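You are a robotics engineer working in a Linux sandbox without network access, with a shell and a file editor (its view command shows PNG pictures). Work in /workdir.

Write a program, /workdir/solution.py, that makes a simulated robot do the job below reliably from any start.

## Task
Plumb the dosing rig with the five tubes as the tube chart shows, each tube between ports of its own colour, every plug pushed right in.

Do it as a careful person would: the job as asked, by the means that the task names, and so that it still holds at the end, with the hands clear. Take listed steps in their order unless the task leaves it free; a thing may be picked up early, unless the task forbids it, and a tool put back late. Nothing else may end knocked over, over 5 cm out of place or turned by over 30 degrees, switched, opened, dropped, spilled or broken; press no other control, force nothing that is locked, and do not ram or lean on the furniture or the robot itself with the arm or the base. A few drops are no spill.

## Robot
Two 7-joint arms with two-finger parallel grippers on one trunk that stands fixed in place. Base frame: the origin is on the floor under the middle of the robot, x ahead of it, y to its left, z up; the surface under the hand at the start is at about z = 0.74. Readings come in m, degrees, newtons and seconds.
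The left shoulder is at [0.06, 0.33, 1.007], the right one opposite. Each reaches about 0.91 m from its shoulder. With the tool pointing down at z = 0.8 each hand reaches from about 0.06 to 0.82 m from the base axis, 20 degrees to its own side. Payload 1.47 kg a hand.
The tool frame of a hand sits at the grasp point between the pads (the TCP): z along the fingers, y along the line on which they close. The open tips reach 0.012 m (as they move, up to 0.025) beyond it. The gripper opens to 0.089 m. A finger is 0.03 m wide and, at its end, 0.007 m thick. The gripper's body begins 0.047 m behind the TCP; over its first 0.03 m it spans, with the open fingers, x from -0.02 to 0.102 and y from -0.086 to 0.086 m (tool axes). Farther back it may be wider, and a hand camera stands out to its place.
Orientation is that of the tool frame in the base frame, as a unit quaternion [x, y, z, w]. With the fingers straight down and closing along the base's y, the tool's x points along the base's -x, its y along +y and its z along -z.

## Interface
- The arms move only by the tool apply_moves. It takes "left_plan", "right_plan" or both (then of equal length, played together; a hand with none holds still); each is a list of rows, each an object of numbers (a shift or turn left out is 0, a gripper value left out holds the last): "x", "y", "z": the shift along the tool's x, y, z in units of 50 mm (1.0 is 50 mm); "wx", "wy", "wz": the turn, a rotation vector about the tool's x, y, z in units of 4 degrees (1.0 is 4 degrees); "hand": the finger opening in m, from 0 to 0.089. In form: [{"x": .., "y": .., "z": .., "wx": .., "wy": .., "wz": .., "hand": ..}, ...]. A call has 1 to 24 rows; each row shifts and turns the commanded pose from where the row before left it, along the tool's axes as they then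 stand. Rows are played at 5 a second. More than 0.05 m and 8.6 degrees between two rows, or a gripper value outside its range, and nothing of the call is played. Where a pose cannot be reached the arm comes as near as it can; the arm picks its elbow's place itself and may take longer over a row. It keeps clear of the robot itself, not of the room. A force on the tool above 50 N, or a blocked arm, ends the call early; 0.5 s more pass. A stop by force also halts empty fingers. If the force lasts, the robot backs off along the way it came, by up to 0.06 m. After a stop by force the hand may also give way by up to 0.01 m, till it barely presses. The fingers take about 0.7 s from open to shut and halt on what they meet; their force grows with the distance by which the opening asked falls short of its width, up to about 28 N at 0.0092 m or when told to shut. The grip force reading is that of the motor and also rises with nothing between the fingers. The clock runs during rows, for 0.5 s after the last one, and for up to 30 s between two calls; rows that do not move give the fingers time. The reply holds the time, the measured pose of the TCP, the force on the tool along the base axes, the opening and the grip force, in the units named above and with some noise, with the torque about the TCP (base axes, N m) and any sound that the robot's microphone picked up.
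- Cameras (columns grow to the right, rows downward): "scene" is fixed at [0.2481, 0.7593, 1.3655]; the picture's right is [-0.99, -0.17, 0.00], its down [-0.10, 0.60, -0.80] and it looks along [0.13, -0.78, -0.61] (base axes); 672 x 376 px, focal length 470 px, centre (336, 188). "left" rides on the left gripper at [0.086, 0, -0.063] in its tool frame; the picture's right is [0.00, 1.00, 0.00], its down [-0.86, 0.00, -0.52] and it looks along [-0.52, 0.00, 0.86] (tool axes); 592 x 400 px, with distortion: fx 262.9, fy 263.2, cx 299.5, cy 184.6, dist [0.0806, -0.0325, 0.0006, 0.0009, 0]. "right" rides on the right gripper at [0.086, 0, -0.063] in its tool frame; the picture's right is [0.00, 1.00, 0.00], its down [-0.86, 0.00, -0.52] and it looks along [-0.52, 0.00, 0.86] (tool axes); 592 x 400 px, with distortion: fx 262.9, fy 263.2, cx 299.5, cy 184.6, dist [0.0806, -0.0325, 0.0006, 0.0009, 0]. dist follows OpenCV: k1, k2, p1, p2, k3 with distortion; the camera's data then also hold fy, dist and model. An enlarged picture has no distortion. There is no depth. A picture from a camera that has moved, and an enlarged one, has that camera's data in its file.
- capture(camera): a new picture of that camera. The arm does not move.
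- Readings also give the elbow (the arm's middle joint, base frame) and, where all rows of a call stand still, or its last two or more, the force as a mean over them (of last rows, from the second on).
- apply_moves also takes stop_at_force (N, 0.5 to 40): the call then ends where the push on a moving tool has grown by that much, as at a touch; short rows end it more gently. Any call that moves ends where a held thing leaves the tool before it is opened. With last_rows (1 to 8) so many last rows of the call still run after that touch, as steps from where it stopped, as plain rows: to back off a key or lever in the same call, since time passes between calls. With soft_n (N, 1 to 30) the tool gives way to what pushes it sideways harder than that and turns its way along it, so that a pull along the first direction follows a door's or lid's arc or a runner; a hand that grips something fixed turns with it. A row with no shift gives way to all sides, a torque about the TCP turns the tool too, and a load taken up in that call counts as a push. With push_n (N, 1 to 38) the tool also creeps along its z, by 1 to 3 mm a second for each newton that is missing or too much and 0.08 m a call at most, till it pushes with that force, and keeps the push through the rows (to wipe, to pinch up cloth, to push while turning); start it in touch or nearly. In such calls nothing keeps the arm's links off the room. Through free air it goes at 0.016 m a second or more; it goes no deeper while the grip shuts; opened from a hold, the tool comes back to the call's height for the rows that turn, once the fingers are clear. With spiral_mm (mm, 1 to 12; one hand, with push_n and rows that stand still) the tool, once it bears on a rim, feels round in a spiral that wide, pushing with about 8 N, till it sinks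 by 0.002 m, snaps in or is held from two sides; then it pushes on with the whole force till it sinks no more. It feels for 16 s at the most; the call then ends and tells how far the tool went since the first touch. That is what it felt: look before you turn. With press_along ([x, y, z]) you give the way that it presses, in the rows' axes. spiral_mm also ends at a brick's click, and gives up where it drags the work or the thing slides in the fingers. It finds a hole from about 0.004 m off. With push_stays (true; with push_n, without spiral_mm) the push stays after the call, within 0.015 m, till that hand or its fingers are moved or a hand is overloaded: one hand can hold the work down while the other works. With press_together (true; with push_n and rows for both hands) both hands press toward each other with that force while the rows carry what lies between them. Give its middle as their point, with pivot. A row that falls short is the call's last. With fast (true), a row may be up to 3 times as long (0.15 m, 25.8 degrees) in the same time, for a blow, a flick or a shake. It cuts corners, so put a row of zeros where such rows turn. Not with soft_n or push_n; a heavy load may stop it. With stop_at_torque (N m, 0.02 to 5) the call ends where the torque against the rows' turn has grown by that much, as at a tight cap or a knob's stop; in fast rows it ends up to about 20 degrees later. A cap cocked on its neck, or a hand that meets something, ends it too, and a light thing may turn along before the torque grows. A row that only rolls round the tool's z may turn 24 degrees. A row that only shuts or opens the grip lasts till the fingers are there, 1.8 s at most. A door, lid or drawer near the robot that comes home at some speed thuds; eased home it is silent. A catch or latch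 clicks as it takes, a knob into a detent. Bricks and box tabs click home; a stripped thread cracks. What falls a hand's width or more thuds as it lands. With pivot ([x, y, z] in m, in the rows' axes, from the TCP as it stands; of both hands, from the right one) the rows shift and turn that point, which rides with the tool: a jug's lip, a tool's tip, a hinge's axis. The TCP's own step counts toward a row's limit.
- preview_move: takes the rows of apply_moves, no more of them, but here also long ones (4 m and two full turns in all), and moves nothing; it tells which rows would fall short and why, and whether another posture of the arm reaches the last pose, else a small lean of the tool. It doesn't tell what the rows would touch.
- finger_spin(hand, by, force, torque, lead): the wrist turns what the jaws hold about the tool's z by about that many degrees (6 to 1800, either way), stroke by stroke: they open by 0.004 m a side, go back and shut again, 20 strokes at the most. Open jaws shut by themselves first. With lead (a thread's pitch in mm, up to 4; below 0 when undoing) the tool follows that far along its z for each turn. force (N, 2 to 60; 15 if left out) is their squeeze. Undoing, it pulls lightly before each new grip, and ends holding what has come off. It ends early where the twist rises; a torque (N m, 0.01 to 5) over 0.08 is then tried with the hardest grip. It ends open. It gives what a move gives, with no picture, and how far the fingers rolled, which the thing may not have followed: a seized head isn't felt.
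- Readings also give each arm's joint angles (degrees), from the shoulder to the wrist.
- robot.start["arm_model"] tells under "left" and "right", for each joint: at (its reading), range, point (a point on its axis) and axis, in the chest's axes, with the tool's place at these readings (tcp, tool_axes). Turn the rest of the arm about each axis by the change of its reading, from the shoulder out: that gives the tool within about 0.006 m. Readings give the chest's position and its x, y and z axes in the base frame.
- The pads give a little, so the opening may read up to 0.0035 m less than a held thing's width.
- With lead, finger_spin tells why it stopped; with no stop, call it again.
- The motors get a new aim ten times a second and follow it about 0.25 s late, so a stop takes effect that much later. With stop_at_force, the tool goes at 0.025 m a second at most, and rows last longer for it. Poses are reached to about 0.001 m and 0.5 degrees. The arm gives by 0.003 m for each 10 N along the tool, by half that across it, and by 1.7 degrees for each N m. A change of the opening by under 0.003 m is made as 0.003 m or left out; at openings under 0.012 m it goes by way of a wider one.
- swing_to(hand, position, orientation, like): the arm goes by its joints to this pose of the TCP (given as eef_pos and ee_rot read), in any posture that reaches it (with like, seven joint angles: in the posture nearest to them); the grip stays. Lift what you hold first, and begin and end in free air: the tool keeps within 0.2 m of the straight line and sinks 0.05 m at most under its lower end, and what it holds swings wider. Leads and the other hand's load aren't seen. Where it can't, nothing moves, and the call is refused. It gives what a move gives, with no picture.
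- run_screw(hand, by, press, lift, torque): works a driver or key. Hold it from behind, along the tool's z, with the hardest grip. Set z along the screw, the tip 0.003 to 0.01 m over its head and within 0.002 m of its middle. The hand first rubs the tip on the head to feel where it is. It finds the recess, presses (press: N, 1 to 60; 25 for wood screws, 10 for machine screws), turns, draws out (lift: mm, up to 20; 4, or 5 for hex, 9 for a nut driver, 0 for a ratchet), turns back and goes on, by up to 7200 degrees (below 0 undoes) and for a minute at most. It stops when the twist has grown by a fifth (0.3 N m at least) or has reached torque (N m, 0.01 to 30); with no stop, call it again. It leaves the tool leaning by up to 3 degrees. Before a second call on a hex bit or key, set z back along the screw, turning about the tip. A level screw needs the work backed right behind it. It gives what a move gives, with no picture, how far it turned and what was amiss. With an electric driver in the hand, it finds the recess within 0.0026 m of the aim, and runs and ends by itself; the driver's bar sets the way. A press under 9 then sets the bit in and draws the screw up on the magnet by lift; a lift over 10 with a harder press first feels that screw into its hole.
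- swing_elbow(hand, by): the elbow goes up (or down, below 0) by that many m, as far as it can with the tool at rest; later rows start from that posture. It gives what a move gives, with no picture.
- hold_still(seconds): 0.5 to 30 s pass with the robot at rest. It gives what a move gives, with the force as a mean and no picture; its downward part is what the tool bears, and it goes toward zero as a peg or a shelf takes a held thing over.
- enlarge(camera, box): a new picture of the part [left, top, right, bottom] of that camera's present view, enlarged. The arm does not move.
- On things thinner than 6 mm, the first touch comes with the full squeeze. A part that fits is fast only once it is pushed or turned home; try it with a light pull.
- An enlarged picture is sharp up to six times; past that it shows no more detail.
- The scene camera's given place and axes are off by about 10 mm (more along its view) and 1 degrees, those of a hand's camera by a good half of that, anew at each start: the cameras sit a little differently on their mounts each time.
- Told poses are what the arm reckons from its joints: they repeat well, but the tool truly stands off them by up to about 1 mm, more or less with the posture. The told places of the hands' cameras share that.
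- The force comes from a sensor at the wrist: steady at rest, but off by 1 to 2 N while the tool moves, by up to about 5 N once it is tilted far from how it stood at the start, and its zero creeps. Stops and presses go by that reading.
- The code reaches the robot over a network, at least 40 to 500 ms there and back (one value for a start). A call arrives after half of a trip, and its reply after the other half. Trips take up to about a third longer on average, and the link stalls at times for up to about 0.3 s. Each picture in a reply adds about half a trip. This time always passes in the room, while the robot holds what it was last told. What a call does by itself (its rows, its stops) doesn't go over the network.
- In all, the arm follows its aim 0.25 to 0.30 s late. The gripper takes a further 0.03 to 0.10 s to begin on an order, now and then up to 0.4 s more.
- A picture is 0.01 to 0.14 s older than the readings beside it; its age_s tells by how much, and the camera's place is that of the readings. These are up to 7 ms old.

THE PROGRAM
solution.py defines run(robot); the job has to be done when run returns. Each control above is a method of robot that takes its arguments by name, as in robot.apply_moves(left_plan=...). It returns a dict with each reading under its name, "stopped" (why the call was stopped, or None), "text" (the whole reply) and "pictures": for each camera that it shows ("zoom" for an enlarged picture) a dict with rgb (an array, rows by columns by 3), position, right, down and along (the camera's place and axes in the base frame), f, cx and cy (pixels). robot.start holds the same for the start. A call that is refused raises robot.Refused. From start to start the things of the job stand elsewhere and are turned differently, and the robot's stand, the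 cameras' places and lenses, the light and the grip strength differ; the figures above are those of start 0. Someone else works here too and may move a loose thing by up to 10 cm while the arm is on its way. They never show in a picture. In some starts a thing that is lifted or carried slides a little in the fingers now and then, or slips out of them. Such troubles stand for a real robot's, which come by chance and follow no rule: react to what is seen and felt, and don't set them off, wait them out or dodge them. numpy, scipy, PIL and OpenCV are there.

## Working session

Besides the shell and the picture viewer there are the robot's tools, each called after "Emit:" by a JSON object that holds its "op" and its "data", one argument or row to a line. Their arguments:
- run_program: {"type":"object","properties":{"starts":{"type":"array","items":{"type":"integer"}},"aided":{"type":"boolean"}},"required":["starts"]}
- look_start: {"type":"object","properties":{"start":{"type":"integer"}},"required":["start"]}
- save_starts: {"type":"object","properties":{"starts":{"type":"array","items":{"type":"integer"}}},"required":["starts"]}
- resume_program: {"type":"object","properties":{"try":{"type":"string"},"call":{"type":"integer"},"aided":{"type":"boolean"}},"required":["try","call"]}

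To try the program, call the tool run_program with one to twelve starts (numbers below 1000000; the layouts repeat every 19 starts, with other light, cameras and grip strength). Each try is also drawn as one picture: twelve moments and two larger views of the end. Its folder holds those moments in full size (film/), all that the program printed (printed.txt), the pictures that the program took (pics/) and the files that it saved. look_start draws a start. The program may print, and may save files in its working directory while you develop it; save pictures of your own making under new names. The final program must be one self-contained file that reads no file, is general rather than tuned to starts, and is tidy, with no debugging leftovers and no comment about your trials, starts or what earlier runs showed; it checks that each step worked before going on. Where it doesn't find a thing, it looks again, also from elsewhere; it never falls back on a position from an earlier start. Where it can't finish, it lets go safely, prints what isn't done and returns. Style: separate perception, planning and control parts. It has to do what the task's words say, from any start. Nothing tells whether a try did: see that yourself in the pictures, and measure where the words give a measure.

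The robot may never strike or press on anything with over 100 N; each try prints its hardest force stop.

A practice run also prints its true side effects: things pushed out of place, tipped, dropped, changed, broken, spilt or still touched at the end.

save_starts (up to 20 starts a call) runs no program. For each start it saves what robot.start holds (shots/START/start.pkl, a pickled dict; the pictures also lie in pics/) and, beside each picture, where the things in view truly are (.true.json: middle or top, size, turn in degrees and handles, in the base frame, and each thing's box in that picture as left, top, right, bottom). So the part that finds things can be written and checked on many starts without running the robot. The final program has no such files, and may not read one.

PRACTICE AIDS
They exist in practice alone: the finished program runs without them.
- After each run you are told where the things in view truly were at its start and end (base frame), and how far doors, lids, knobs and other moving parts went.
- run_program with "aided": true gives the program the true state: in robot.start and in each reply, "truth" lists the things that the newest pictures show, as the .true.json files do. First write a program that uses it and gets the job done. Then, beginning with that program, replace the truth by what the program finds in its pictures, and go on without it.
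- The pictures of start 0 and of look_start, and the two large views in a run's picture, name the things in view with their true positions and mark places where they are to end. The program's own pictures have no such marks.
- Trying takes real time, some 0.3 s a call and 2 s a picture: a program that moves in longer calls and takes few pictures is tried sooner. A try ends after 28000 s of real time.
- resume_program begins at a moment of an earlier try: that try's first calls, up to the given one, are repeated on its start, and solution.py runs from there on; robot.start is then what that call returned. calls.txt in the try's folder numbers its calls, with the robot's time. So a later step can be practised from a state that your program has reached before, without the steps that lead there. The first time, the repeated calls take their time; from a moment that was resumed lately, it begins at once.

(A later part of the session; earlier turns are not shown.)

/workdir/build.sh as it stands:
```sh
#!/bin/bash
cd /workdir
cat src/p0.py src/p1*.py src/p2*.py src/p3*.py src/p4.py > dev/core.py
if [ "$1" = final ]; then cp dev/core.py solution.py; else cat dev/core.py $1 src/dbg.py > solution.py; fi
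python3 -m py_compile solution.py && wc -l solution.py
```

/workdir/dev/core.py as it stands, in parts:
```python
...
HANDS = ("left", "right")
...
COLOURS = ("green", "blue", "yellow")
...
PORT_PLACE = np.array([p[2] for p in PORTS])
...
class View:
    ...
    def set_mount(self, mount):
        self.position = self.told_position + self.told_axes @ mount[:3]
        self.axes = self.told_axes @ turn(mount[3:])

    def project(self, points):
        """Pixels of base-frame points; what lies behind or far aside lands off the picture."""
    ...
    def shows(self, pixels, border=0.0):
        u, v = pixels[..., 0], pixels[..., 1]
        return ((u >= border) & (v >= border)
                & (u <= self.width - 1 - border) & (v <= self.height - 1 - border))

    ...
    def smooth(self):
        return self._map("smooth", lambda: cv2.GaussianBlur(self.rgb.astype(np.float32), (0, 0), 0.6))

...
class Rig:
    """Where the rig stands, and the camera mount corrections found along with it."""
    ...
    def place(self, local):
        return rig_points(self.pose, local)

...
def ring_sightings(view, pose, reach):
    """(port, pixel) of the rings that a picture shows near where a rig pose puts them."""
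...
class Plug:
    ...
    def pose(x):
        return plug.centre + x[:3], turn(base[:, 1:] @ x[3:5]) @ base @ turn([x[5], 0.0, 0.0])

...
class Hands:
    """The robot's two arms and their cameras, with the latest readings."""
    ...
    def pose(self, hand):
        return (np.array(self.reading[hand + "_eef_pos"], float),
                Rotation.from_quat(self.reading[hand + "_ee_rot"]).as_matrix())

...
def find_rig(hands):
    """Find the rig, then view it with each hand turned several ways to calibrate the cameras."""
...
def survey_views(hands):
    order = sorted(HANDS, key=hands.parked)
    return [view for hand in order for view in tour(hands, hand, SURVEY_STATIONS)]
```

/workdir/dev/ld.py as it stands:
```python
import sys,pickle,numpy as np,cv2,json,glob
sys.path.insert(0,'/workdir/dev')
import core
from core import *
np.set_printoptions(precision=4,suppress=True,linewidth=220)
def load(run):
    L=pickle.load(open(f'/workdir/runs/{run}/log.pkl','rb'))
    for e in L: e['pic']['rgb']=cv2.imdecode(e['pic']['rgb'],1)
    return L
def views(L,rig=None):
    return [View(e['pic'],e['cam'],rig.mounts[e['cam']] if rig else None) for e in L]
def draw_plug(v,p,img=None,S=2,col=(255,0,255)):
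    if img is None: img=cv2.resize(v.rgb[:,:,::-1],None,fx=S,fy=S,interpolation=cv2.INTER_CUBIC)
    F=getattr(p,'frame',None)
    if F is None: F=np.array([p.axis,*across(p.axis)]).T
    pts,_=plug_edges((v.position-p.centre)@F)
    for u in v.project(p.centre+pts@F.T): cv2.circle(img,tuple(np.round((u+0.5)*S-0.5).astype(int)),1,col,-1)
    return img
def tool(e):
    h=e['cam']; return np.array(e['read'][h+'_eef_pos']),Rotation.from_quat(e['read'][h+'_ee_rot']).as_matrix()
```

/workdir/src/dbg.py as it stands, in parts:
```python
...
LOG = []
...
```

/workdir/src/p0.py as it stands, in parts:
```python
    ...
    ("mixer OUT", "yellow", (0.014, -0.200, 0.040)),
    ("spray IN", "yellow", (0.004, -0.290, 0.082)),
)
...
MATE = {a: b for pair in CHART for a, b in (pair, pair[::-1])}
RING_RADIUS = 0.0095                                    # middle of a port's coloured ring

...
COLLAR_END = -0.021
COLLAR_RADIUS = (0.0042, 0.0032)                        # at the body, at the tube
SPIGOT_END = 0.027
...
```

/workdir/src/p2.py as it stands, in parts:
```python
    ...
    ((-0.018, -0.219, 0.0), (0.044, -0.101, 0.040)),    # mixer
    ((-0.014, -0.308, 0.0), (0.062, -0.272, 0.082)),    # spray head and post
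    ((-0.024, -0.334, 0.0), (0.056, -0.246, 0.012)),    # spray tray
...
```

View /workdir/dev/v1.png

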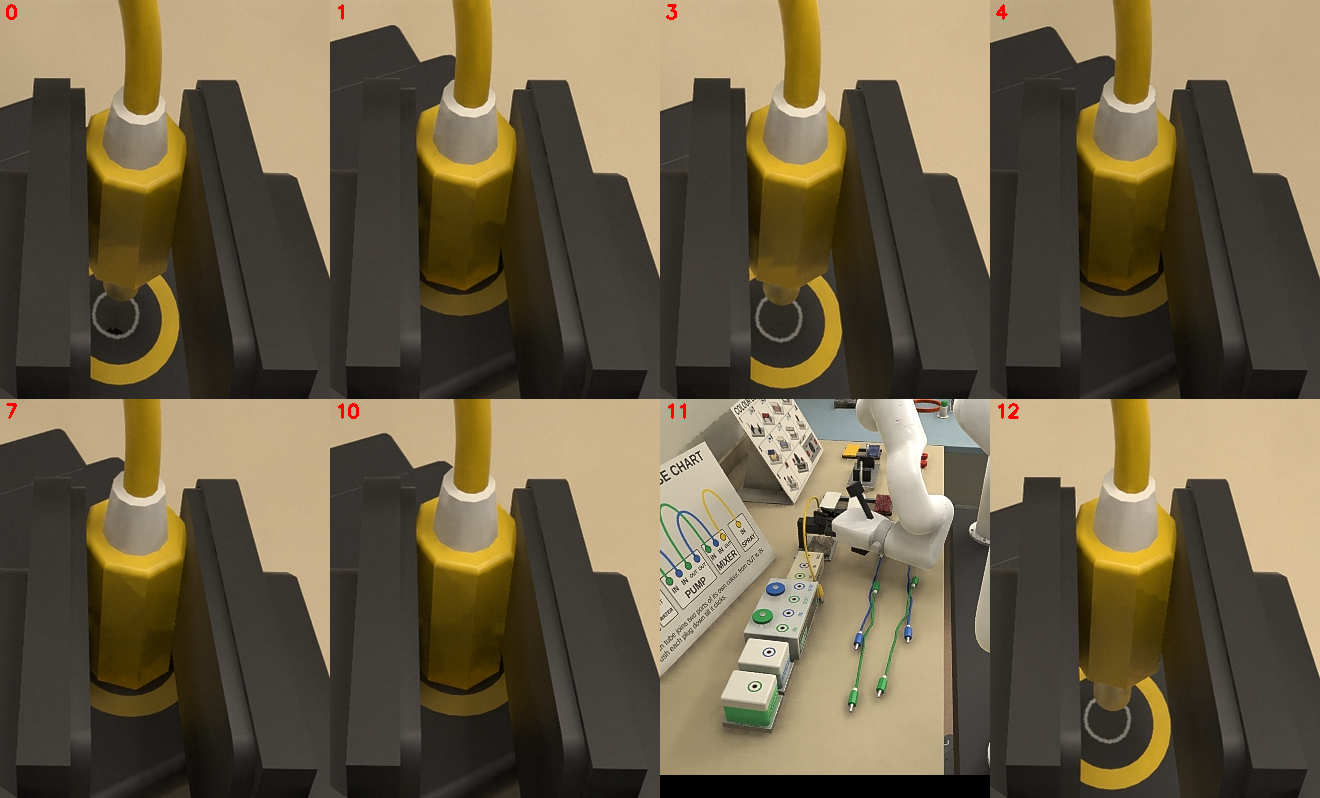

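View /workdir/dev/v.png

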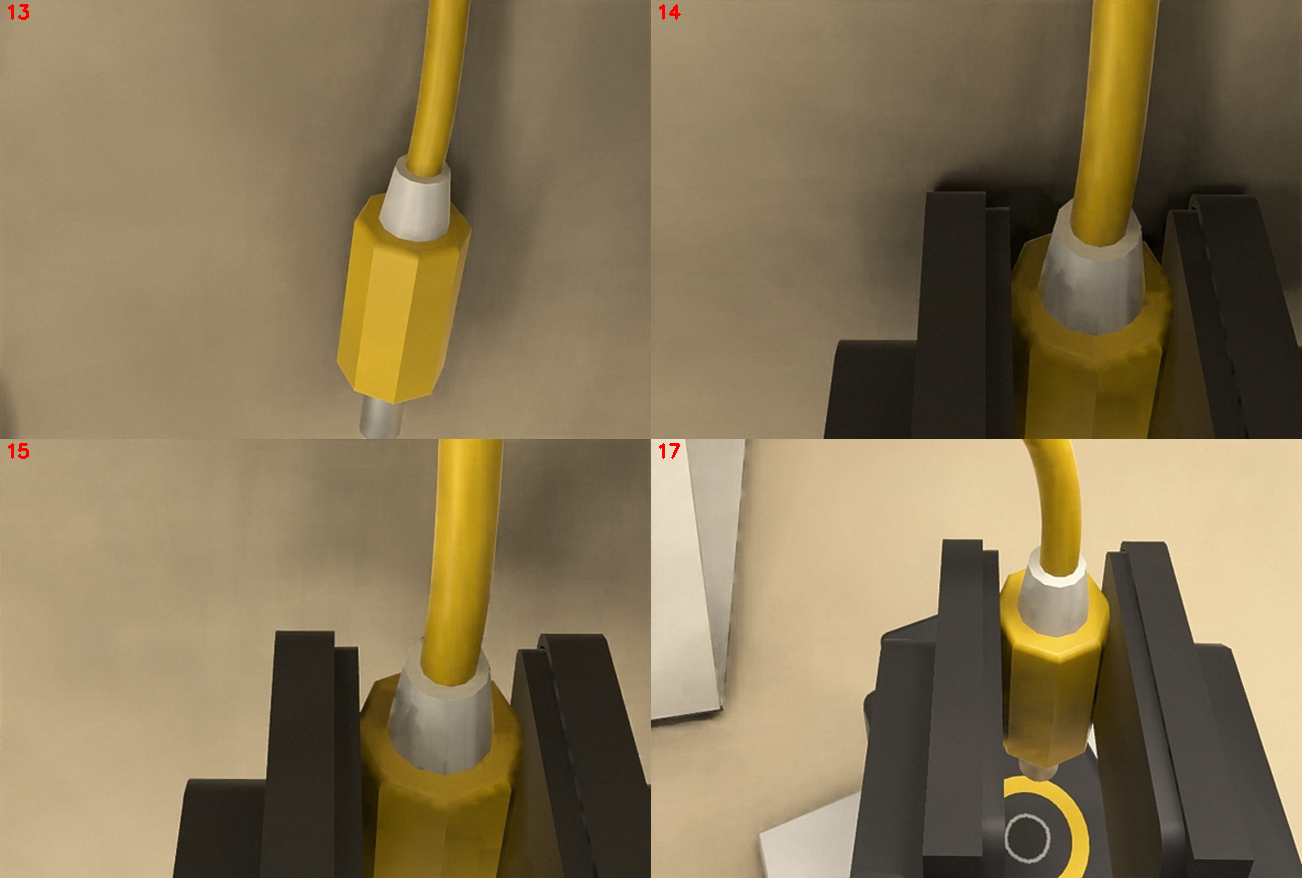

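```bash
cd /workdir; python3 - <<'EOF'
import re
s=open('src/p0.py').read()
s=s.replace('(0.004, -0.290, 0.082)','(0.004, -0.290, 0.078)').replace('RING_RADIUS = 0.0095','RING_RADIUS = 0.0096').replace('COLLAR_RADIUS = (0.0042, 0.0032)','COLLAR_RADIUS = (0.0046, 0.0032)')
open('src/p0.py','w').write(s)
s=open('src/p2.py').read()
s=s.replace('(0.062, -0.272, 0.082)','(0.062, -0.272, 0.078)')
open('src/p2.py','w').write(s)
EOF
cat > dev/e7.py <<'EOF'

def run(robot):
    hands=Hands(robot)
    find_rig(hands); n=len(LOG); survey_views(hands)
    pickle.dump((hands.room.rig.pose,hands.room.rig.mounts,n),open('rig.pkl','wb'))
    print(hands.room.rig.pose,n,len(LOG))
EOF
./build.sh dev/e7.py
```

```text
1129 solution.py
```

Emit:
{"op": "run_program", "data": {
  "starts": [1,3,5,7,9,10,14,18],
  "aided": true
}}

```text
start 1: the program ran to its end; ended at 82 s after 40 calls; force stops 0; side effects: none; picture: runs/018_start1/film.png
truly, at the start (base frame, m): green tube middle [0.297, -0.027, 0.743]; green tube plug middle [0.314, 0.13, 0.748], turned 168.0 degrees; green tube plug middle [0.28, -0.183, 0.748], turned -2.0 degrees; blue tube middle [0.391, -0.12, 0.745]; blue tube plug middle [0.316, 0.017, 0.747], turned 26.0 degrees; blue tube plug middle [0.459, -0.261, 0.748], turned -156.0 degrees; green tube middle [0.366, 0.033, 0.745]; green tube plug middle [0.39, 0.188, 0.747], turned -9.0 degrees; green tube plug middle [0.334, -0.121, 0.748], turned -175.0 degrees; blue tube middle [0.379, -0.194, 0.743]; blue tube plug middle [0.424, -0.044, 0.747], turned 160.0 degrees; blue tube plug middle [0.35, -0.349, 0.747], turned -8.0 degrees; yellow tube middle [0.361, -0.081, 0.749]; yellow tube plug middle [0.423, 0.063, 0.747], turned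 157.0 degrees; yellow tube plug middle [0.315, -0.231, 0.747], turned -17.0 degrees; red carpet specimen middle [0.405, -0.58, 0.757], turned -88.0 degrees
truly, at the end (base frame, m): green tube middle [0.297, -0.027, 0.743]; green tube plug middle [0.314, 0.13, 0.748], turned 168.0 degrees; green tube plug middle [0.28, -0.183, 0.748], turned -2.0 degrees; blue tube middle [0.391, -0.12, 0.745]; blue tube plug middle [0.316, 0.017, 0.747], turned 26.0 degrees; blue tube plug middle [0.459, -0.261, 0.748], turned -156.0 degrees; green tube middle [0.366, 0.033, 0.745]; green tube plug middle [0.39, 0.188, 0.747], turned -9.0 degrees; green tube plug middle [0.334, -0.121, 0.748], turned -175.0 degrees; blue tube middle [0.379, -0.194, 0.743]; blue tube plug middle [0.424, -0.044, 0.747], turned 160.0 degrees; blue tube plug middle [0.35, -0.349, 0.747], turned -8.0 degrees; yellow tube middle [0.361, -0.081, 0.749]; yellow tube plug middle [0.423, 0.063, 0.747], turned 157.0 degrees; yellow tube plug middle [0.315, -0.231, 0.747], turned -17.0 degrees; tube chart middle [0.736, 0.0, 0.873], turned -101.0 degrees
[ 0.5276 -0.0554  0.7427 -0.0033] 12 16
calls 40 wall 56 cpu 5

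start 3: the program ran to its end; ended at 58 s after 34 calls; force stops 0; side effects: none; picture: runs/018_start3/film.png
truly, at the start (base frame, m): green tube middle [0.387, 0.109, 0.743]; green tube plug middle [0.379, 0.266, 0.747], turned -177.0 degrees; green tube plug middle [0.397, -0.048, 0.747], turned 4.0 degrees; blue tube middle [0.415, -0.008, 0.743]; blue tube plug middle [0.433, 0.148, 0.747], turned 169.0 degrees; blue tube plug middle [0.398, -0.164, 0.747], turned 0.0 degrees; green tube middle [0.469, 0.178, 0.743]; green tube plug middle [0.49, 0.334, 0.747], turned 172.0 degrees; green tube plug middle [0.451, 0.022, 0.747], turned -6.0 degrees; blue tube middle [0.522, -0.156, 0.743]; blue tube plug middle [0.516, 0.0, 0.747], turned 179.0 degrees; blue tube plug middle [0.528, -0.313, 0.747], turned 8.0 degrees; yellow tube middle [0.551, 0.155, 0.743]; yellow tube plug middle [0.552, 0.312, 0.747], turned 173.0 degrees; yellow tube plug middle [0.549, -0.002, 0.747], turned 4.0 degrees; purple carpet specimen middle [0.51, 0.475, 0.745], turned -92.0 degrees
truly, at the end (base frame, m): green tube middle [0.387, 0.109, 0.743]; green tube plug middle [0.379, 0.266, 0.747], turned -177.0 degrees; green tube plug middle [0.397, -0.048, 0.747], turned 4.0 degrees; blue tube middle [0.415, -0.008, 0.743]; blue tube plug middle [0.433, 0.148, 0.747], turned 169.0 degrees; blue tube plug middle [0.398, -0.164, 0.747], turned 0.0 degrees; green tube middle [0.469, 0.178, 0.743]; green tube plug middle [0.49, 0.334, 0.747], turned 172.0 degrees; green tube plug middle [0.451, 0.022, 0.747], turned -6.0 degrees; blue tube middle [0.522, -0.156, 0.743]; blue tube plug middle [0.516, 0.0, 0.747], turned 179.0 degrees; blue tube plug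 middle [0.528, -0.313, 0.747], turned 8.0 degrees; yellow tube middle [0.551, 0.155, 0.743]; yellow tube plug middle [0.552, 0.312, 0.747], turned 173.0 degrees; yellow tube plug middle [0.549, -0.002, 0.747], turned 4.0 degrees; purple carpet specimen middle [0.51, 0.475, 0.745], turned -92.0 degrees
[0.6283 0.0462 0.7395 0.0012] 11 15
calls 34 wall 45 cpu 5

start 5: the program ran to its end; ended at 50 s after 28 calls; force stops 0; side effects: none; picture: runs/018_start5/film.png
truly, at the start (base frame, m): green tube middle [0.381, 0.109, 0.743]; green tube plug middle [0.374, 0.266, 0.747], turned -178.0 degrees; green tube plug middle [0.389, -0.047, 0.747], turned 3.0 degrees; blue tube middle [0.438, 0.012, 0.743]; blue tube plug middle [0.443, 0.169, 0.747], turned 175.0 degrees; blue tube plug middle [0.434, -0.145, 0.747], turned 3.0 degrees; green tube middle [0.485, 0.149, 0.743]; green tube plug middle [0.498, 0.305, 0.747], turned 175.0 degrees; green tube plug middle [0.474, -0.008, 0.747], turned -4.0 degrees; blue tube middle [0.528, -0.02, 0.743]; blue tube plug middle [0.521, 0.137, 0.747], turned 179.0 degrees; blue tube plug middle [0.536, -0.177, 0.747], turned 7.0 degrees; yellow tube middle [0.549, 0.047, 0.743]; yellow tube plug middle [0.538, 0.203, 0.747], turned 177.0 degrees; yellow tube plug middle [0.56, -0.11, 0.747], turned 8.0 degrees; purple carpet specimen middle [0.51, 0.475, 0.745], turned -92.0 degrees
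truly, at the end (base frame, m): green tube middle [0.381, 0.109, 0.743]; green tube plug middle [0.374, 0.266, 0.747], turned -178.0 degrees; green tube plug middle [0.389, -0.047, 0.747], turned 3.0 degrees; blue tube middle [0.438, 0.012, 0.743]; blue tube plug middle [0.443, 0.169, 0.747], turned 175.0 degrees; blue tube plug middle [0.434, -0.145, 0.747], turned 3.0 degrees; green tube middle [0.485, 0.149, 0.743]; green tube plug middle [0.498, 0.305, 0.747], turned 175.0 degrees; green tube plug middle [0.474, -0.008, 0.747], turned -4.0 degrees; blue tube middle [0.528, -0.02, 0.743]; blue tube plug middle [0.521, 0.137, 0.747], turned 179.0 degrees; blue tube plug middle [0.536, -0.177, 0.747], turned 7.0 degrees; yellow tube middle [0.549, 0.047, 0.743]; yellow tube plug middle [0.538, 0.203, 0.747], turned 177.0 degrees; yellow tube plug middle [0.56, -0.11, 0.747], turned 8.0 degrees; purple carpet specimen middle [0.51, 0.475, 0.745], turned -92.0 degrees
[ 0.6283  0.0457  0.7386 -0.001 ] 9 13
calls 28 wall 36 cpu 4

start 7: the program ran to its end; ended at 65 s after 31 calls; force stops 0; side effects: none; picture: runs/018_start7/film.png
truly, at the start (base frame, m): green tube middle [0.347, 0.147, 0.743]; green tube plug middle [0.351, 0.304, 0.747], turned 178.0 degrees; green tube plug middle [0.344, -0.01, 0.747], turned -1.0 degrees; blue tube middle [0.318, -0.096, 0.743]; blue tube plug middle [0.315, 0.061, 0.747], turned 176.0 degrees; blue tube plug middle [0.322, -0.253, 0.747], turned 8.0 degrees; green tube middle [0.392, -0.045, 0.743]; green tube plug middle [0.371, 0.111, 0.747], turned -173.0 degrees; green tube plug middle [0.415, -0.2, 0.747], turned 9.0 degrees; blue tube middle [0.448, -0.116, 0.743]; blue tube plug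 middle [0.443, 0.041, 0.747], turned 178.0 degrees; blue tube plug middle [0.454, -0.273, 0.747], turned 7.0 degrees; yellow tube middle [0.512, 0.127, 0.743]; yellow tube plug middle [0.527, 0.283, 0.747], turned 168.0 degrees; yellow tube plug middle [0.497, -0.029, 0.747], turned -1.0 degrees; purple carpet specimen middle [0.46, 0.425, 0.745], turned -92.0 degrees
truly, at the end (base frame, m): green tube middle [0.347, 0.147, 0.743]; green tube plug middle [0.351, 0.304, 0.747], turned 178.0 degrees; green tube plug middle [0.344, -0.01, 0.747], turned -1.0 degrees; blue tube middle [0.318, -0.096, 0.743]; blue tube plug middle [0.315, 0.061, 0.747], turned 176.0 degrees; blue tube plug middle [0.322, -0.253, 0.747], turned 8.0 degrees; green tube middle [0.392, -0.045, 0.743]; green tube plug middle [0.371, 0.111, 0.747], turned -173.0 degrees; green tube plug middle [0.415, -0.2, 0.747], turned 9.0 degrees; blue tube middle [0.448, -0.116, 0.743]; blue tube plug middle [0.443, 0.041, 0.747], turned 178.0 degrees; blue tube plug middle [0.454, -0.273, 0.747], turned 7.0 degrees; yellow tube middle [0.512, 0.127, 0.743]; yellow tube plug middle [0.527, 0.283, 0.747], turned 168.0 degrees; yellow tube plug middle [0.497, -0.029, 0.747], turned -1.0 degrees; purple carpet specimen middle [0.46, 0.425, 0.745], turned -92.0 degrees
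[ 0.5791 -0.0046  0.7391 -0.0028] 10 14
calls 31 wall 44 cpu 5

start 9: the program ran to its end; ended at 46 s after 26 calls; force stops 0; side effects: none; picture: runs/018_start9/film.png
truly, at the start (base frame, m): green tube middle [0.414, 0.028, 0.744]; green tube plug middle [0.39, 0.183, 0.747], turned -176.0 degrees; green tube plug middle [0.461, -0.121, 0.747], turned 20.0 degrees; blue tube middle [0.422, -0.078, 0.744]; blue tube plug middle [0.453, 0.071, 0.752], turned 66.0 degrees; blue tube plug middle [0.447, -0.23, 0.747], turned -162.0 degrees; green tube middle [0.452, 0.12, 0.743]; green tube plug middle [0.429, 0.275, 0.747], turned 179.0 degrees; green tube plug middle [0.476, -0.035, 0.747], turned 18.0 degrees; blue tube middle [0.497, -0.045, 0.743]; blue tube plug middle [0.501, 0.112, 0.747], turned 174.0 degrees; blue tube plug middle [0.495, -0.202, 0.747], turned 5.0 degrees; yellow tube middle [0.551, 0.143, 0.743]; yellow tube plug middle [0.56, 0.3, 0.747], turned 170.0 degrees; yellow tube plug middle [0.542, -0.014, 0.747], turned 1.0 degrees
truly, at the end (base frame, m): green tube middle [0.414, 0.028, 0.744]; green tube plug middle [0.39, 0.183, 0.747], turned -176.0 degrees; green tube plug middle [0.461, -0.121, 0.747], turned 20.0 degrees; blue tube middle [0.422, -0.078, 0.744]; blue tube plug middle [0.453, 0.071, 0.752], turned 66.0 degrees; blue tube plug middle [0.447, -0.23, 0.747], turned -162.0 degrees; green tube middle [0.452, 0.12, 0.743]; green tube plug middle [0.429, 0.275, 0.747], turned 179.0 degrees; green tube plug middle [0.476, -0.035, 0.747], turned 18.0 degrees; blue tube middle [0.497, -0.045, 0.743]; blue tube plug middle [0.501, 0.112, 0.747], turned 174.0 degrees; blue tube plug middle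 [0.495, -0.202, 0.747], turned 5.0 degrees; yellow tube middle [0.551, 0.143, 0.743]; yellow tube plug middle [0.56, 0.3, 0.747], turned 170.0 degrees; yellow tube plug middle [0.542, -0.014, 0.747], turned 1.0 degrees; tube chart middle [0.842, -0.066, 0.873], turned -102.0 degrees
[ 0.6293  0.0948  0.7385 -0.0055] 8 12
calls 26 wall 35 cpu 5

start 10: the program ran to its end; ended at 57 s after 31 calls; force stops 0; side effects: none; picture: runs/018_start10/film.png
truly, at the start (base frame, m): green tube middle [0.324, 0.116, 0.743]; green tube plug middle [0.314, 0.272, 0.747], turned -176.0 degrees; green tube plug middle [0.337, -0.041, 0.747], turned 5.0 degrees; blue tube middle [0.374, -0.032, 0.743]; blue tube plug middle [0.382, 0.124, 0.747], turned 172.0 degrees; blue tube plug middle [0.366, -0.189, 0.747], turned 3.0 degrees; green tube middle [0.403, 0.158, 0.743]; green tube plug middle [0.407, 0.315, 0.747], turned 178.0 degrees; green tube plug middle [0.402, 0.002, 0.747], turned 0.0 degrees; blue tube middle [0.452, 0.023, 0.743]; blue tube plug middle [0.435, 0.179, 0.747], turned -178.0 degrees; blue tube plug middle [0.47, -0.133, 0.747], turned 12.0 degrees; yellow tube middle [0.494, 0.186, 0.743]; yellow tube plug middle [0.517, 0.341, 0.747], turned 164.0 degrees; yellow tube plug middle [0.471, 0.031, 0.747], turned -4.0 degrees; red carpet specimen middle [0.455, -0.43, 0.757], turned -88.0 degrees
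truly, at the end (base frame, m): green tube middle [0.324, 0.116, 0.743]; green tube plug middle [0.314, 0.272, 0.747], turned -176.0 degrees; green tube plug middle [0.337, -0.041, 0.747], turned 5.0 degrees; blue tube middle [0.374, -0.032, 0.743]; blue tube plug middle [0.382, 0.124, 0.747], turned 172.0 degrees; blue tube plug middle [0.366, -0.189, 0.747], turned 3.0 degrees; green tube middle [0.403, 0.158, 0.743]; green tube plug middle [0.407, 0.315, 0.747], turned 178.0 degrees; green tube plug middle [0.402, 0.002, 0.747], turned 0.0 degrees; blue tube middle [0.452, 0.023, 0.743]; blue tube plug middle [0.435, 0.179, 0.747], turned -178.0 degrees; blue tube plug middle [0.47, -0.133, 0.747], turned 12.0 degrees; yellow tube middle [0.494, 0.186, 0.743]; yellow tube plug middle [0.517, 0.341, 0.747], turned 164.0 degrees; yellow tube plug middle [0.471, 0.031, 0.747], turned -4.0 degrees; purple carpet specimen middle [0.46, 0.525, 0.745], turned -92.0 degrees
[ 0.5774  0.0947  0.7408 -0.0003] 10 14
calls 31 wall 43 cpu 5

start 14: the program ran to its end; ended at 50 s after 26 calls; force stops 0; side effects: none; picture: runs/018_start14/film.png
truly, at the start (base frame, m): green tube middle [0.282, 0.049, 0.743]; green tube plug middle [0.297, 0.205, 0.747], turned 174.0 degrees; green tube plug middle [0.27, -0.108, 0.747], turned -4.0 degrees; blue tube middle [0.272, -0.07, 0.75]; blue tube plug middle [0.33, 0.072, 0.747], turned -35.0 degrees; blue tube plug middle [0.265, -0.224, 0.747], turned -170.0 degrees; green tube middle [0.377, 0.099, 0.743]; green tube plug middle [0.397, 0.255, 0.747], turned 172.0 degrees; green tube plug middle [0.359, -0.057, 0.747], turned -6.0 degrees; blue tube middle [0.282, 0.004, 0.747]; blue tube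 plug middle [0.336, 0.15, 0.748], turned -21.0 degrees; blue tube plug middle [0.202, -0.12, 0.717], turned -142.0 degrees; yellow tube middle [0.446, 0.084, 0.743]; yellow tube plug middle [0.44, 0.241, 0.747], turned 175.0 degrees; yellow tube plug middle [0.453, -0.073, 0.747], turned 6.0 degrees; purple carpet specimen middle [0.41, 0.425, 0.745], turned -92.0 degrees
truly, at the end (base frame, m): green tube middle [0.282, 0.049, 0.743]; green tube plug middle [0.297, 0.205, 0.747], turned 174.0 degrees; green tube plug middle [0.27, -0.108, 0.747], turned -4.0 degrees; blue tube middle [0.272, -0.07, 0.75]; blue tube plug middle [0.33, 0.072, 0.747], turned -35.0 degrees; blue tube plug middle [0.265, -0.224, 0.747], turned -170.0 degrees; green tube middle [0.377, 0.099, 0.743]; green tube plug middle [0.397, 0.255, 0.747], turned 172.0 degrees; green tube plug middle [0.359, -0.057, 0.747], turned -6.0 degrees; blue tube middle [0.282, 0.004, 0.747]; blue tube plug middle [0.336, 0.15, 0.748], turned -21.0 degrees; blue tube plug middle [0.202, -0.12, 0.717], turned -142.0 degrees; yellow tube middle [0.446, 0.084, 0.743]; yellow tube plug middle [0.44, 0.241, 0.747], turned 175.0 degrees; yellow tube plug middle [0.453, -0.073, 0.747], turned 6.0 degrees; purple carpet specimen middle [0.41, 0.425, 0.745], turned -92.0 degrees
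[ 0.5271 -0.0046  0.74    0.0069] 8 12
calls 26 wall 36 cpu 4

start 18: the program ran to its end; ended at 49 s after 26 calls; force stops 0; side effects: none; picture: runs/018_start18/film.png
truly, at the start (base frame, m): green tube middle [0.387, -0.066, 0.746]; green tube plug middle [0.325, 0.079, 0.747], turned 19.0 degrees; green tube plug middle [0.451, -0.21, 0.748], turned -154.0 degrees; blue tube middle [0.337, -0.209, 0.743]; blue tube plug middle [0.333, -0.052, 0.747], turned 175.0 degrees; blue tube plug middle [0.341, -0.366, 0.747], turned 11.0 degrees; green tube middle [0.384, -0.022, 0.743]; green tube plug middle [0.395, 0.134, 0.747], turned -178.0 degrees; green tube plug middle [0.35, -0.175, 0.747], turned -17.0 degrees; blue tube middle [0.442, -0.177, 0.744]; blue tube plug middle [0.38, -0.035, 0.752], turned -155.0 degrees; blue tube plug middle [0.463, -0.33, 0.747], turned -2.0 degrees; yellow tube middle [0.472, 0.058, 0.743]; yellow tube plug middle [0.471, 0.215, 0.747], turned 170.0 degrees; yellow tube plug middle [0.474, -0.099, 0.747], turned 4.0 degrees; tube chart middle [0.754, 0.024, 0.873], turned -73.0 degrees
truly, at the end (base frame, m): green tube middle [0.387, -0.066, 0.746]; green tube plug middle [0.325, 0.079, 0.747], turned 19.0 degrees; green tube plug middle [0.451, -0.21, 0.748], turned -154.0 degrees; blue tube middle [0.337, -0.209, 0.743]; blue tube plug middle [0.333, -0.052, 0.747], turned 175.0 degrees; blue tube plug middle [0.341, -0.366, 0.747], turned 11.0 degrees; green tube middle [0.384, -0.022, 0.743]; green tube plug middle [0.395, 0.134, 0.747], turned -178.0 degrees; green tube plug middle [0.35, -0.175, 0.747], turned -17.0 degrees; blue tube middle [0.442, -0.177, 0.744]; blue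 tube plug middle [0.38, -0.035, 0.752], turned -155.0 degrees; blue tube plug middle [0.463, -0.33, 0.747], turned -2.0 degrees; yellow tube middle [0.472, 0.058, 0.743]; yellow tube plug middle [0.471, 0.215, 0.747], turned 170.0 degrees; yellow tube plug middle [0.474, -0.099, 0.747], turned 4.0 degrees; purple carpet specimen middle [0.41, 0.425, 0.745], turned -92.0 degrees
[ 0.5285 -0.0056  0.7402 -0.0038] 8 12
calls 26 wall 37 cpu 4
```

```bash
ls /workdir/runs
```

```text
002_start1
003_start0
004_start0
005_start0
006_start0
007_start0
008_start0
008_start14
008_start9
009_start0
010_start0
011_start9
012_start0
013_start0
014_start0
015_start0
016_start0
017_start0
018_start1
018_start10
018_start14
018_start18
018_start3
018_start5
018_start7
018_start9
```

```bash
cd /workdir/dev; cat > t16.py <<'EOF'
from ld import *
runs=['018_start%d'%n for n in (1,3,5,7,9,10,14,18)]
D=[]
for r in runs:
    L=load(r); pose,mounts,n=pickle.load(open(f'../runs/{r}/rig.pkl','rb')); rig=Rig(pose,mounts); V=views(L,rig)
    S=[ring_sightings(v,pose,0.004) for v in V]
    org=np.array([round((pose[0]-0.028)/0.05)*0.05+0.028, round((pose[1]+0.005)/0.05)*0.05-0.005,0.74])
    D.append((V,S,org,mounts)); print(r,[len(s) for s in S],mounts['left'],mounts['right'])
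def f(x,per=False):
    P=x[:30].reshape(10,3); E=[];out=[]
    for i,(V,S,org,m) in enumerate(D):
        M=x[30+12*i:42+12*i]; E.append(M/np.tile([0.006]*3+[0.01]*3,2))
        for v,s in zip(V,S):
            v.set_mount(M.reshape(2,6)[HANDS.index(v.hand)])
            if s:
                k,u=zip(*s); e=v.project(org+P[list(k)])-u; E.append(e.ravel()/0.5); out.append((i,v.hand,e.mean(0),e.std(0),len(k)))
    return out if per else np.concatenate(E)
x=np.r_[PORT_PLACE.ravel(),np.concatenate([np.r_[m['left'],m['right']] for _,_,_,m in D])]
r=least_squares(f,x,x_scale=0.01,loss='cauchy',f_scale=2); print(r.x[:30].reshape(10,3)*1000, np.median(np.abs(r.fun)))
for o in f(r.x,True)[:32]: print(o)
EOF
python3 t16.py
```

```text
018_start1 [3, 7, 6, 9, 9, 4, 8, 5, 9, 5, 8, 7, 8, 9, 9, 5] [ 0.0007  0.0043  0.0003 -0.003  -0.0065  0.0067] [ 0.0017 -0.0032 -0.0025 -0.0118  0.007  -0.0024]
018_start3 [4, 5, 6, 9, 5, 8, 6, 9, 5, 8, 7, 8, 7, 9, 9] [-0.0024 -0.0061 -0.0075 -0.0072  0.0082  0.0055] [-0.0005  0.0022  0.0006  0.0063 -0.0062 -0.0038]
018_start5 [5, 9, 5, 8, 8, 9, 5, 8, 8, 8, 8, 9, 9] [ 0.0001 -0.0017 -0.0045 -0.0031 -0.0034  0.0022] [-0.      0.0009 -0.0008  0.0003 -0.0028  0.012 ]
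018_start7 [5, 8, 9, 6, 8, 7, 9, 4, 8, 7, 8, 8, 9, 8] [ 0.0036  0.0028 -0.0011  0.0068  0.0016  0.0015] [ 0.0043  0.0007  0.0064 -0.0097  0.0079  0.0046]
018_start9 [9, 5, 8, 8, 9, 5, 8, 8, 8, 9, 9, 9] [-0.0011 -0.0058  0.0053 -0.006  -0.0061  0.0109] [ 0.0036 -0.0019 -0.01    0.01    0.0046 -0.0066]
018_start10 [7, 7, 9, 5, 8, 8, 9, 5, 8, 7, 8, 8, 9, 9] [-0.0014 -0.0042  0.0001 -0.0135 -0.0043  0.0046] [ 0.0069 -0.0028 -0.0114  0.      0.0042  0.0088]
018_start14 [9, 6, 8, 8, 9, 4, 8, 8, 8, 7, 9, 9] [ 0.0021  0.0022 -0.0088  0.0101 -0.0116 -0.0025] [-0.0013  0.0039  0.0066  0.0028  0.0137  0.0009]
018_start18 [9, 5, 8, 8, 9, 5, 8, 6, 8, 8, 9, 8] [ 0.0041  0.0055  0.0066 -0.0084 -0.0026  0.0046] [ 0.0018 -0.0049  0.006   0.0078  0.0014  0.001 ]
[[   2.205   209.8357   66.4019]
 [   2.2096  135.1079   66.3957]
 [   0.1491   63.1931   56.2379]
 [   0.1462   21.2162   56.2101]
 [   0.1457  -20.7359   56.1346]
 [   0.1084  -62.7381   56.0851]
 [  14.0961 -119.8127   40.0047]
 [  14.0626 -159.8519   40.0221]
 [  14.051  -199.8965   40.0455]
 [   5.9594 -290.1088   80.0489]] 0.615946391264842
(0, 'left', array([0.3874, 0.7745]), array([0.1055, 0.085 ]), 3)
(0, 'right', array([0.6496, 0.5447]), array([0.3521, 0.1123]), 7)
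(0, 'left', array([0.8036, 0.0507]), array([0.101 , 0.2925]), 6)
(0, 'right', array([0.0253, 1.0274]), array([0.3368, 0.2158]), 9)
(0, 'left', array([ 0.8156, -0.119 ]), array([0.4696, 0.416 ]), 9)
(0, 'left', array([-0.3385,  1.6594]), array([0.0309, 0.3921]), 4)
(0, 'left', array([-2.1563,  0.1488]), array([0.4829, 0.2868]), 8)
(0, 'left', array([ 0.0436, -1.0441]), array([0.1713, 0.5014]), 5)
(0, 'right', array([-0.8755,  0.4261]), array([0.3651, 0.2245]), 9)
(0, 'right', array([0.1663, 0.6144]), array([0.0965, 0.4341]), 5)
(0, 'right', array([ 0.1961, -1.8562]), array([0.1014, 0.2461]), 8)
(0, 'right', array([-0.8126, -1.359 ]), array([0.3366, 0.1529]), 7)
(0, 'right', array([ 0.2959, -1.3175]), array([0.2027, 0.2287]), 8)
(0, 'right', array([ 0.038 , -0.0604]), array([0.0973, 0.0684]), 9)
(0, 'left', array([-0.9407, -0.3513]), array([0.3335, 0.2426]), 9)
(0, 'left', array([0.6799, 0.1999]), array([0.1672, 0.1543]), 5)
(1, 'left', array([ 0.0551, -0.554 ]), array([0.0912, 0.1622]), 4)
(1, 'right', array([-0.0882,  0.066 ]), array([0.0716, 0.1309]), 5)
(1, 'left', array([-0.8437, -0.4101]), array([0.6069, 0.5095]), 6)
(1, 'left', array([-1.5113, -0.1476]), array([1.1632, 0.3943]), 9)
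(1, 'left', array([-0.0003, -1.1765]), array([0.1681, 0.2566]), 5)
(1, 'left', array([ 1.6023, -0.0199]), array([0.8802, 0.153 ]), 8)
(1, 'left', array([-0.1645,  1.0364]), array([0.2305, 0.5097]), 6)
(1, 'right', array([-1.1436, -0.3491]), array([0.8937, 0.2026]), 9)
(1, 'right', array([-0.2143,  0.2099]), array([0.0711, 0.3326]), 5)
(1, 'right', array([1.0028, 0.3711]), array([1.0007, 0.0889]), 8)
(1, 'right', array([ 0.1423, -0.2746]), array([0.1041, 0.3016]), 7)
(1, 'right', array([0.5054, 0.005 ]), array([0.4196, 0.0569]), 8)
(1, 'right', array([-0.1668, -0.0076]), array([0.3402, 0.2573]), 7)
(1, 'left', array([0.7152, 0.3891]), array([0.5597, 0.1127]), 9)
(1, 'left', array([-0.1598,  0.1817]), array([0.4088, 0.1738]), 9)
(2, 'left', array([-0.0383, -0.6454]), array([0.0517, 0.2689]), 5)
```

```bash
cd /workdir/dev; python3 - <<'EOF'
from ld import *
ims=[]
for n in (1,9,14,18):
    L=load('018_start%d'%n); ims.append(np.hstack([L[i]['pic']['rgb'][:330,:,::-1] for i in (-4,-3,-1)]))
cv2.imwrite('v.png',np.vstack(ims))
EOF
```

```text
(no output)
```

View /workdir/dev/v.png

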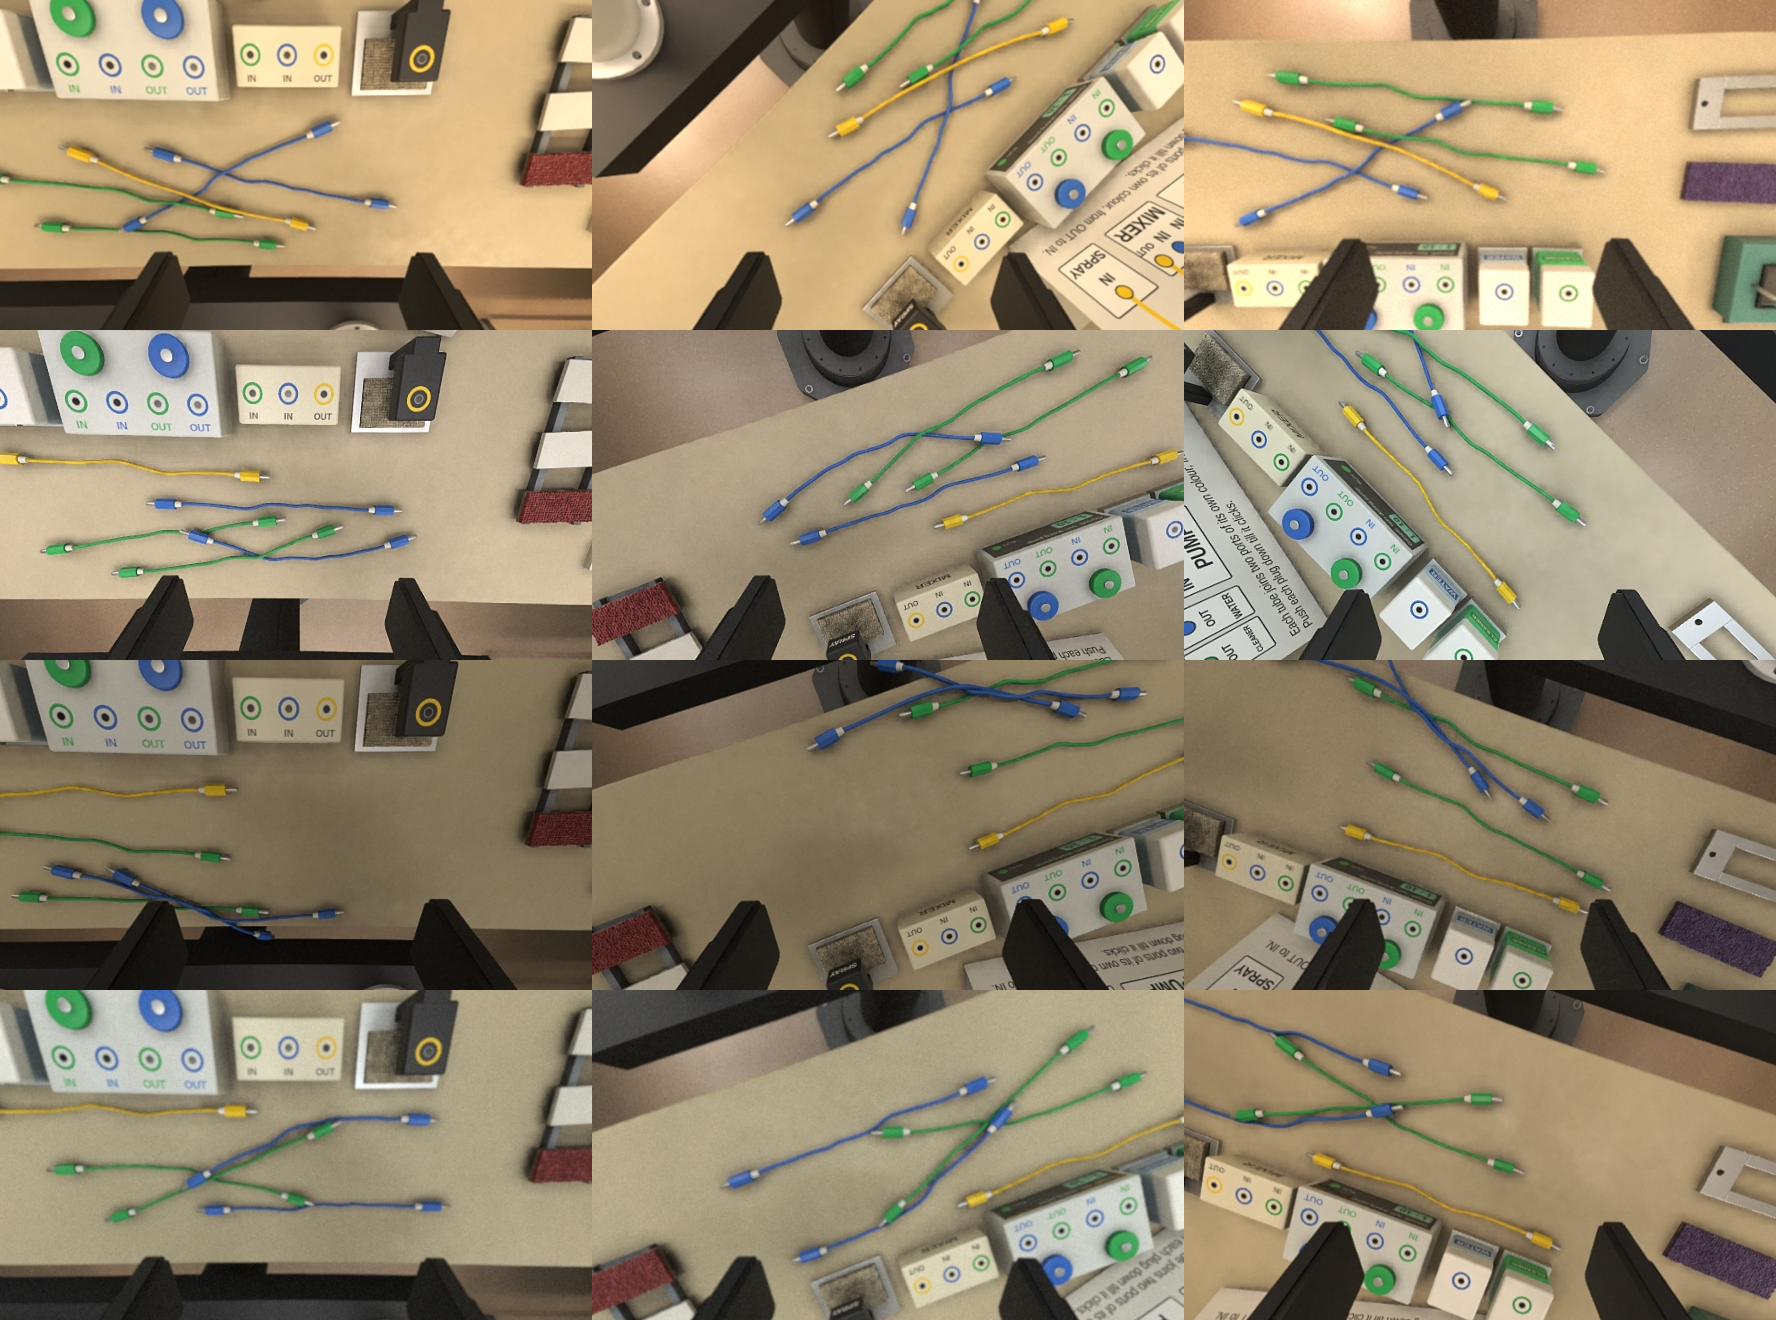

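```bash
cd /workdir/dev; cat > t17.py <<'EOF'
from ld import *
np.set_printoptions(precision=2)
for n in (1,3,5,7,9,10,14,18):
    r='018_start%d'%n
    L=load(r); pose,mounts,k=pickle.load(open(f'../runs/{r}/rig.pkl','rb')); rig=Rig(pose,mounts); V=views(L,rig)
    for i in (-8,-4,-3,-2,-1):
        v=V[i]; g=np.array([(x,y,0) for x in np.arange(-0.24,-0.05,0.01) for y in np.arange(-0.35,0.3,0.01)])
        def col(P):
            u=v.project(P); u=u[v.shows(u)].astype(int)
            return np.median(v.smooth()[u[:,1],u[:,0]],0) if len(u) else np.ones(3)
        t=col(rig.place(g)); p=col(rig.place([(0.0,y,0.056) for y in (-0.042,0,0.042)]))
        o={}
        for c in COLOURS:
            P=np.array([x['centre'] for x in L[i]['truth'] if x['name']==c+' tube plug']); o[c]=col(P) if len(P) else np.ones(3)
        print(n,v.hand[0],t.round(),t/t[1],'pump',p/p[1],'Y',o['yellow'].round(),'G',o['green'].round(),'B',o['blue'].round())
EOF
python3 t17.py
```

```text
1 r [197. 167. 120.] [1.18 1.   0.72] pump [1.09 1.   0.84] Y [225. 172.  32.] G [1. 1. 1.] B [ 75. 105. 154.]
1 r [201. 170. 122.] [1.18 1.   0.72] pump [1.08 1.   0.85] Y [205. 156.  35.] G [ 56. 129.  49.] B [ 61.  88. 132.]
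1 r [208. 176. 126.] [1.18 1.   0.71] pump [1.09 1.   0.84] Y [255. 205.  46.] G [ 73. 165.  78.] B [ 88. 126. 184.]
1 l [196. 165. 121.] [1.19 1.   0.74] pump [1.08 1.   0.86] Y [225. 172.  43.] G [ 75. 145.  73.] B [ 69.  91. 134.]
1 l [223. 188. 138.] [1.18 1.   0.73] pump [1.04 1.   0.85] Y [254. 220.  69.] G [ 79. 180.  86.] B [100. 130. 193.]
3 r [150. 132.  98.] [1.14 1.   0.75] pump [1.04 1.   0.89] Y [200. 161.  40.] G [1. 1. 1.] B [ 60.  92. 146.]
3 r [152. 134.  99.] [1.14 1.   0.74] pump [1.04 1.   0.88] Y [184. 145.  27.] G [ 53. 128.  65.] B [ 57.  85. 134.]
3 r [154. 135. 101.] [1.14 1.   0.75] pump [1.04 1.   0.89] Y [205. 164.  38.] G [ 55. 141.  69.] B [ 60.  92. 146.]
3 l [123. 106.  77.] [1.16 1.   0.73] pump [1.05 1.   0.88] Y [154. 122.  31.] G [ 41. 105.  50.] B [ 45.  67. 103.]
3 l [136. 117.  85.] [1.16 1.   0.73] pump [1.04 1.   0.87] Y [184. 148.  36.] G [ 53. 126.  62.] B [ 55.  81. 126.]
5 r [217. 200. 164.] [1.08 1.   0.82] pump [1.   1.   0.97] Y [254. 243.  78.] G [1. 1. 1.] B [ 81. 132. 219.]
5 r [195. 180. 147.] [1.09 1.   0.82] pump [0.99 1.   0.94] Y [239. 204.  52.] G [ 64. 163.  90.] B [ 65. 110. 183.]
5 r [206. 190. 157.] [1.08 1.   0.82] pump [0.99 1.   0.95] Y [255. 240.  82.] G [ 85. 198. 115.] B [ 85. 133. 217.]
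5 l [196. 183. 153.] [1.07 1.   0.84] pump [0.99 1.   0.97] Y [235. 199.  56.] G [ 70. 175. 100.] B [ 64. 106. 181.]
5 l [191. 178. 148.] [1.07 1.   0.84] pump [1.   1.   0.98] Y [247. 214.  69.] G [ 79. 186. 107.] B [ 85. 125. 201.]
7 r [148. 122.  86.] [1.21 1.   0.7 ] pump [1.1  1.   0.83] Y [188. 142.  26.] G [1. 1. 1.] B [1. 1. 1.]
7 r [136. 112.  78.] [1.22 1.   0.7 ] pump [1.12 1.   0.84] Y [173. 128.  17.] G [ 41. 106.  47.] B [45. 67. 99.]
7 r [139. 115.  80.] [1.22 1.   0.7 ] pump [1.11 1.   0.84] Y [202. 152.  30.] G [ 51. 117.  55.] B [ 48.  78. 121.]
7 l [137. 116.  84.] [1.18 1.   0.72] pump [1.07 1.   0.86] Y [181. 142.  31.] G [ 43. 104.  50.] B [ 49.  73. 115.]
7 l [140. 119.  85.] [1.18 1.   0.72] pump [1.07 1.   0.85] Y [123.  99.  41.] G [ 60. 127.  65.] B [ 59.  83. 126.]
9 r [188. 171. 143.] [1.1  1.   0.83] pump [1.01 1.   0.96] Y [237. 200.  56.] G [1. 1. 1.] B [ 67. 111. 190.]
9 r [187. 171. 143.] [1.09 1.   0.84] pump [1.01 1.   0.96] Y [234. 197.  52.] G [ 69. 173.  98.] B [ 71. 110. 183.]
9 r [166. 151. 127.] [1.1  1.   0.84] pump [1.01 1.   0.95] Y [211. 178.  51.] G [ 64. 157.  90.] B [ 62. 103. 170.]
9 l [174. 168. 144.] [1.04 1.   0.86] pump [0.96 1.   0.99] Y [224. 197.  55.] G [ 64. 161.  95.] B [ 64. 110. 193.]
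9 l [181. 174. 150.] [1.04 1.   0.86] pump [0.96 1.   0.99] Y [232. 205.  63.] G [ 68. 176. 103.] B [ 85. 133. 217.]
10 r [159. 137. 100.] [1.16 1.   0.73] pump [1.07 1.   0.86] Y [192. 150.  30.] G [1. 1. 1.] B [ 49.  79. 127.]
10 r [155. 134.  98.] [1.16 1.   0.73] pump [1.06 1.   0.87] Y [184. 143.  32.] G [ 46. 110.  53.] B [ 48.  75. 114.]
10 r [141. 122.  89.] [1.16 1.   0.73] pump [1.06 1.   0.86] Y [190. 149.  34.] G [ 52. 120.  59.] B [ 58.  87. 132.]
10 l [145. 126.  93.] [1.16 1.   0.74] pump [1.06 1.   0.89] Y [174. 138.  29.] G [42. 97. 48.] B [ 46.  70. 109.]
10 l [147. 127.  94.] [1.16 1.   0.74] pump [1.06 1.   0.88] Y [206. 163.  44.] G [ 48. 121.  59.] B [ 69.  93. 139.]
14 r [133. 118.  90.] [1.12 1.   0.76] pump [1.03 1.   0.91] Y [162. 131.  27.] G [1. 1. 1.] B [1. 1. 1.]
14 r [121. 108.  82.] [1.12 1.   0.76] pump [1.03 1.   0.91] Y [155. 125.  22.] G [ 38. 102.  51.] B [36. 58. 97.]
14 r [134. 119.  91.] [1.12 1.   0.76] pump [1.03 1.   0.91] Y [178. 144.  37.] G [ 43. 118.  58.] B [ 46.  75. 126.]
14 l [151. 134. 103.] [1.13 1.   0.77] pump [1.04 1.   0.91] Y [186. 150.  33.] G [ 45. 113.  56.] B [ 52.  81. 129.]
14 l [139. 122.  93.] [1.13 1.   0.76] pump [1.04 1.   0.92] Y [175. 140.  34.] G [ 44. 119.  59.] B [ 52.  83. 137.]
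18 r [158. 149. 121.] [1.06 1.   0.81] pump [0.99 1.   0.96] Y [201. 170.  40.] G [ 57. 145.  81.] B [ 56.  89. 153.]
18 r [158. 149. 120.] [1.06 1.   0.81] pump [0.98 1.   0.96] Y [203. 171.  34.] G [ 55. 142.  78.] B [ 57.  93. 156.]
18 r [170. 160. 132.] [1.06 1.   0.82] pump [0.98 1.   0.96] Y [226. 195.  66.] G [ 56. 153.  80.] B [ 61. 100. 174.]
18 l [175. 151. 113.] [1.16 1.   0.75] pump [1.07 1.   0.89] Y [218. 171.  35.] G [ 55. 136.  66.] B [ 63.  92. 145.]
18 l [163. 141. 105.] [1.16 1.   0.75] pump [1.07 1.   0.88] Y [211. 165.  43.] G [ 64. 142.  73.] B [ 60.  91. 147.]
```

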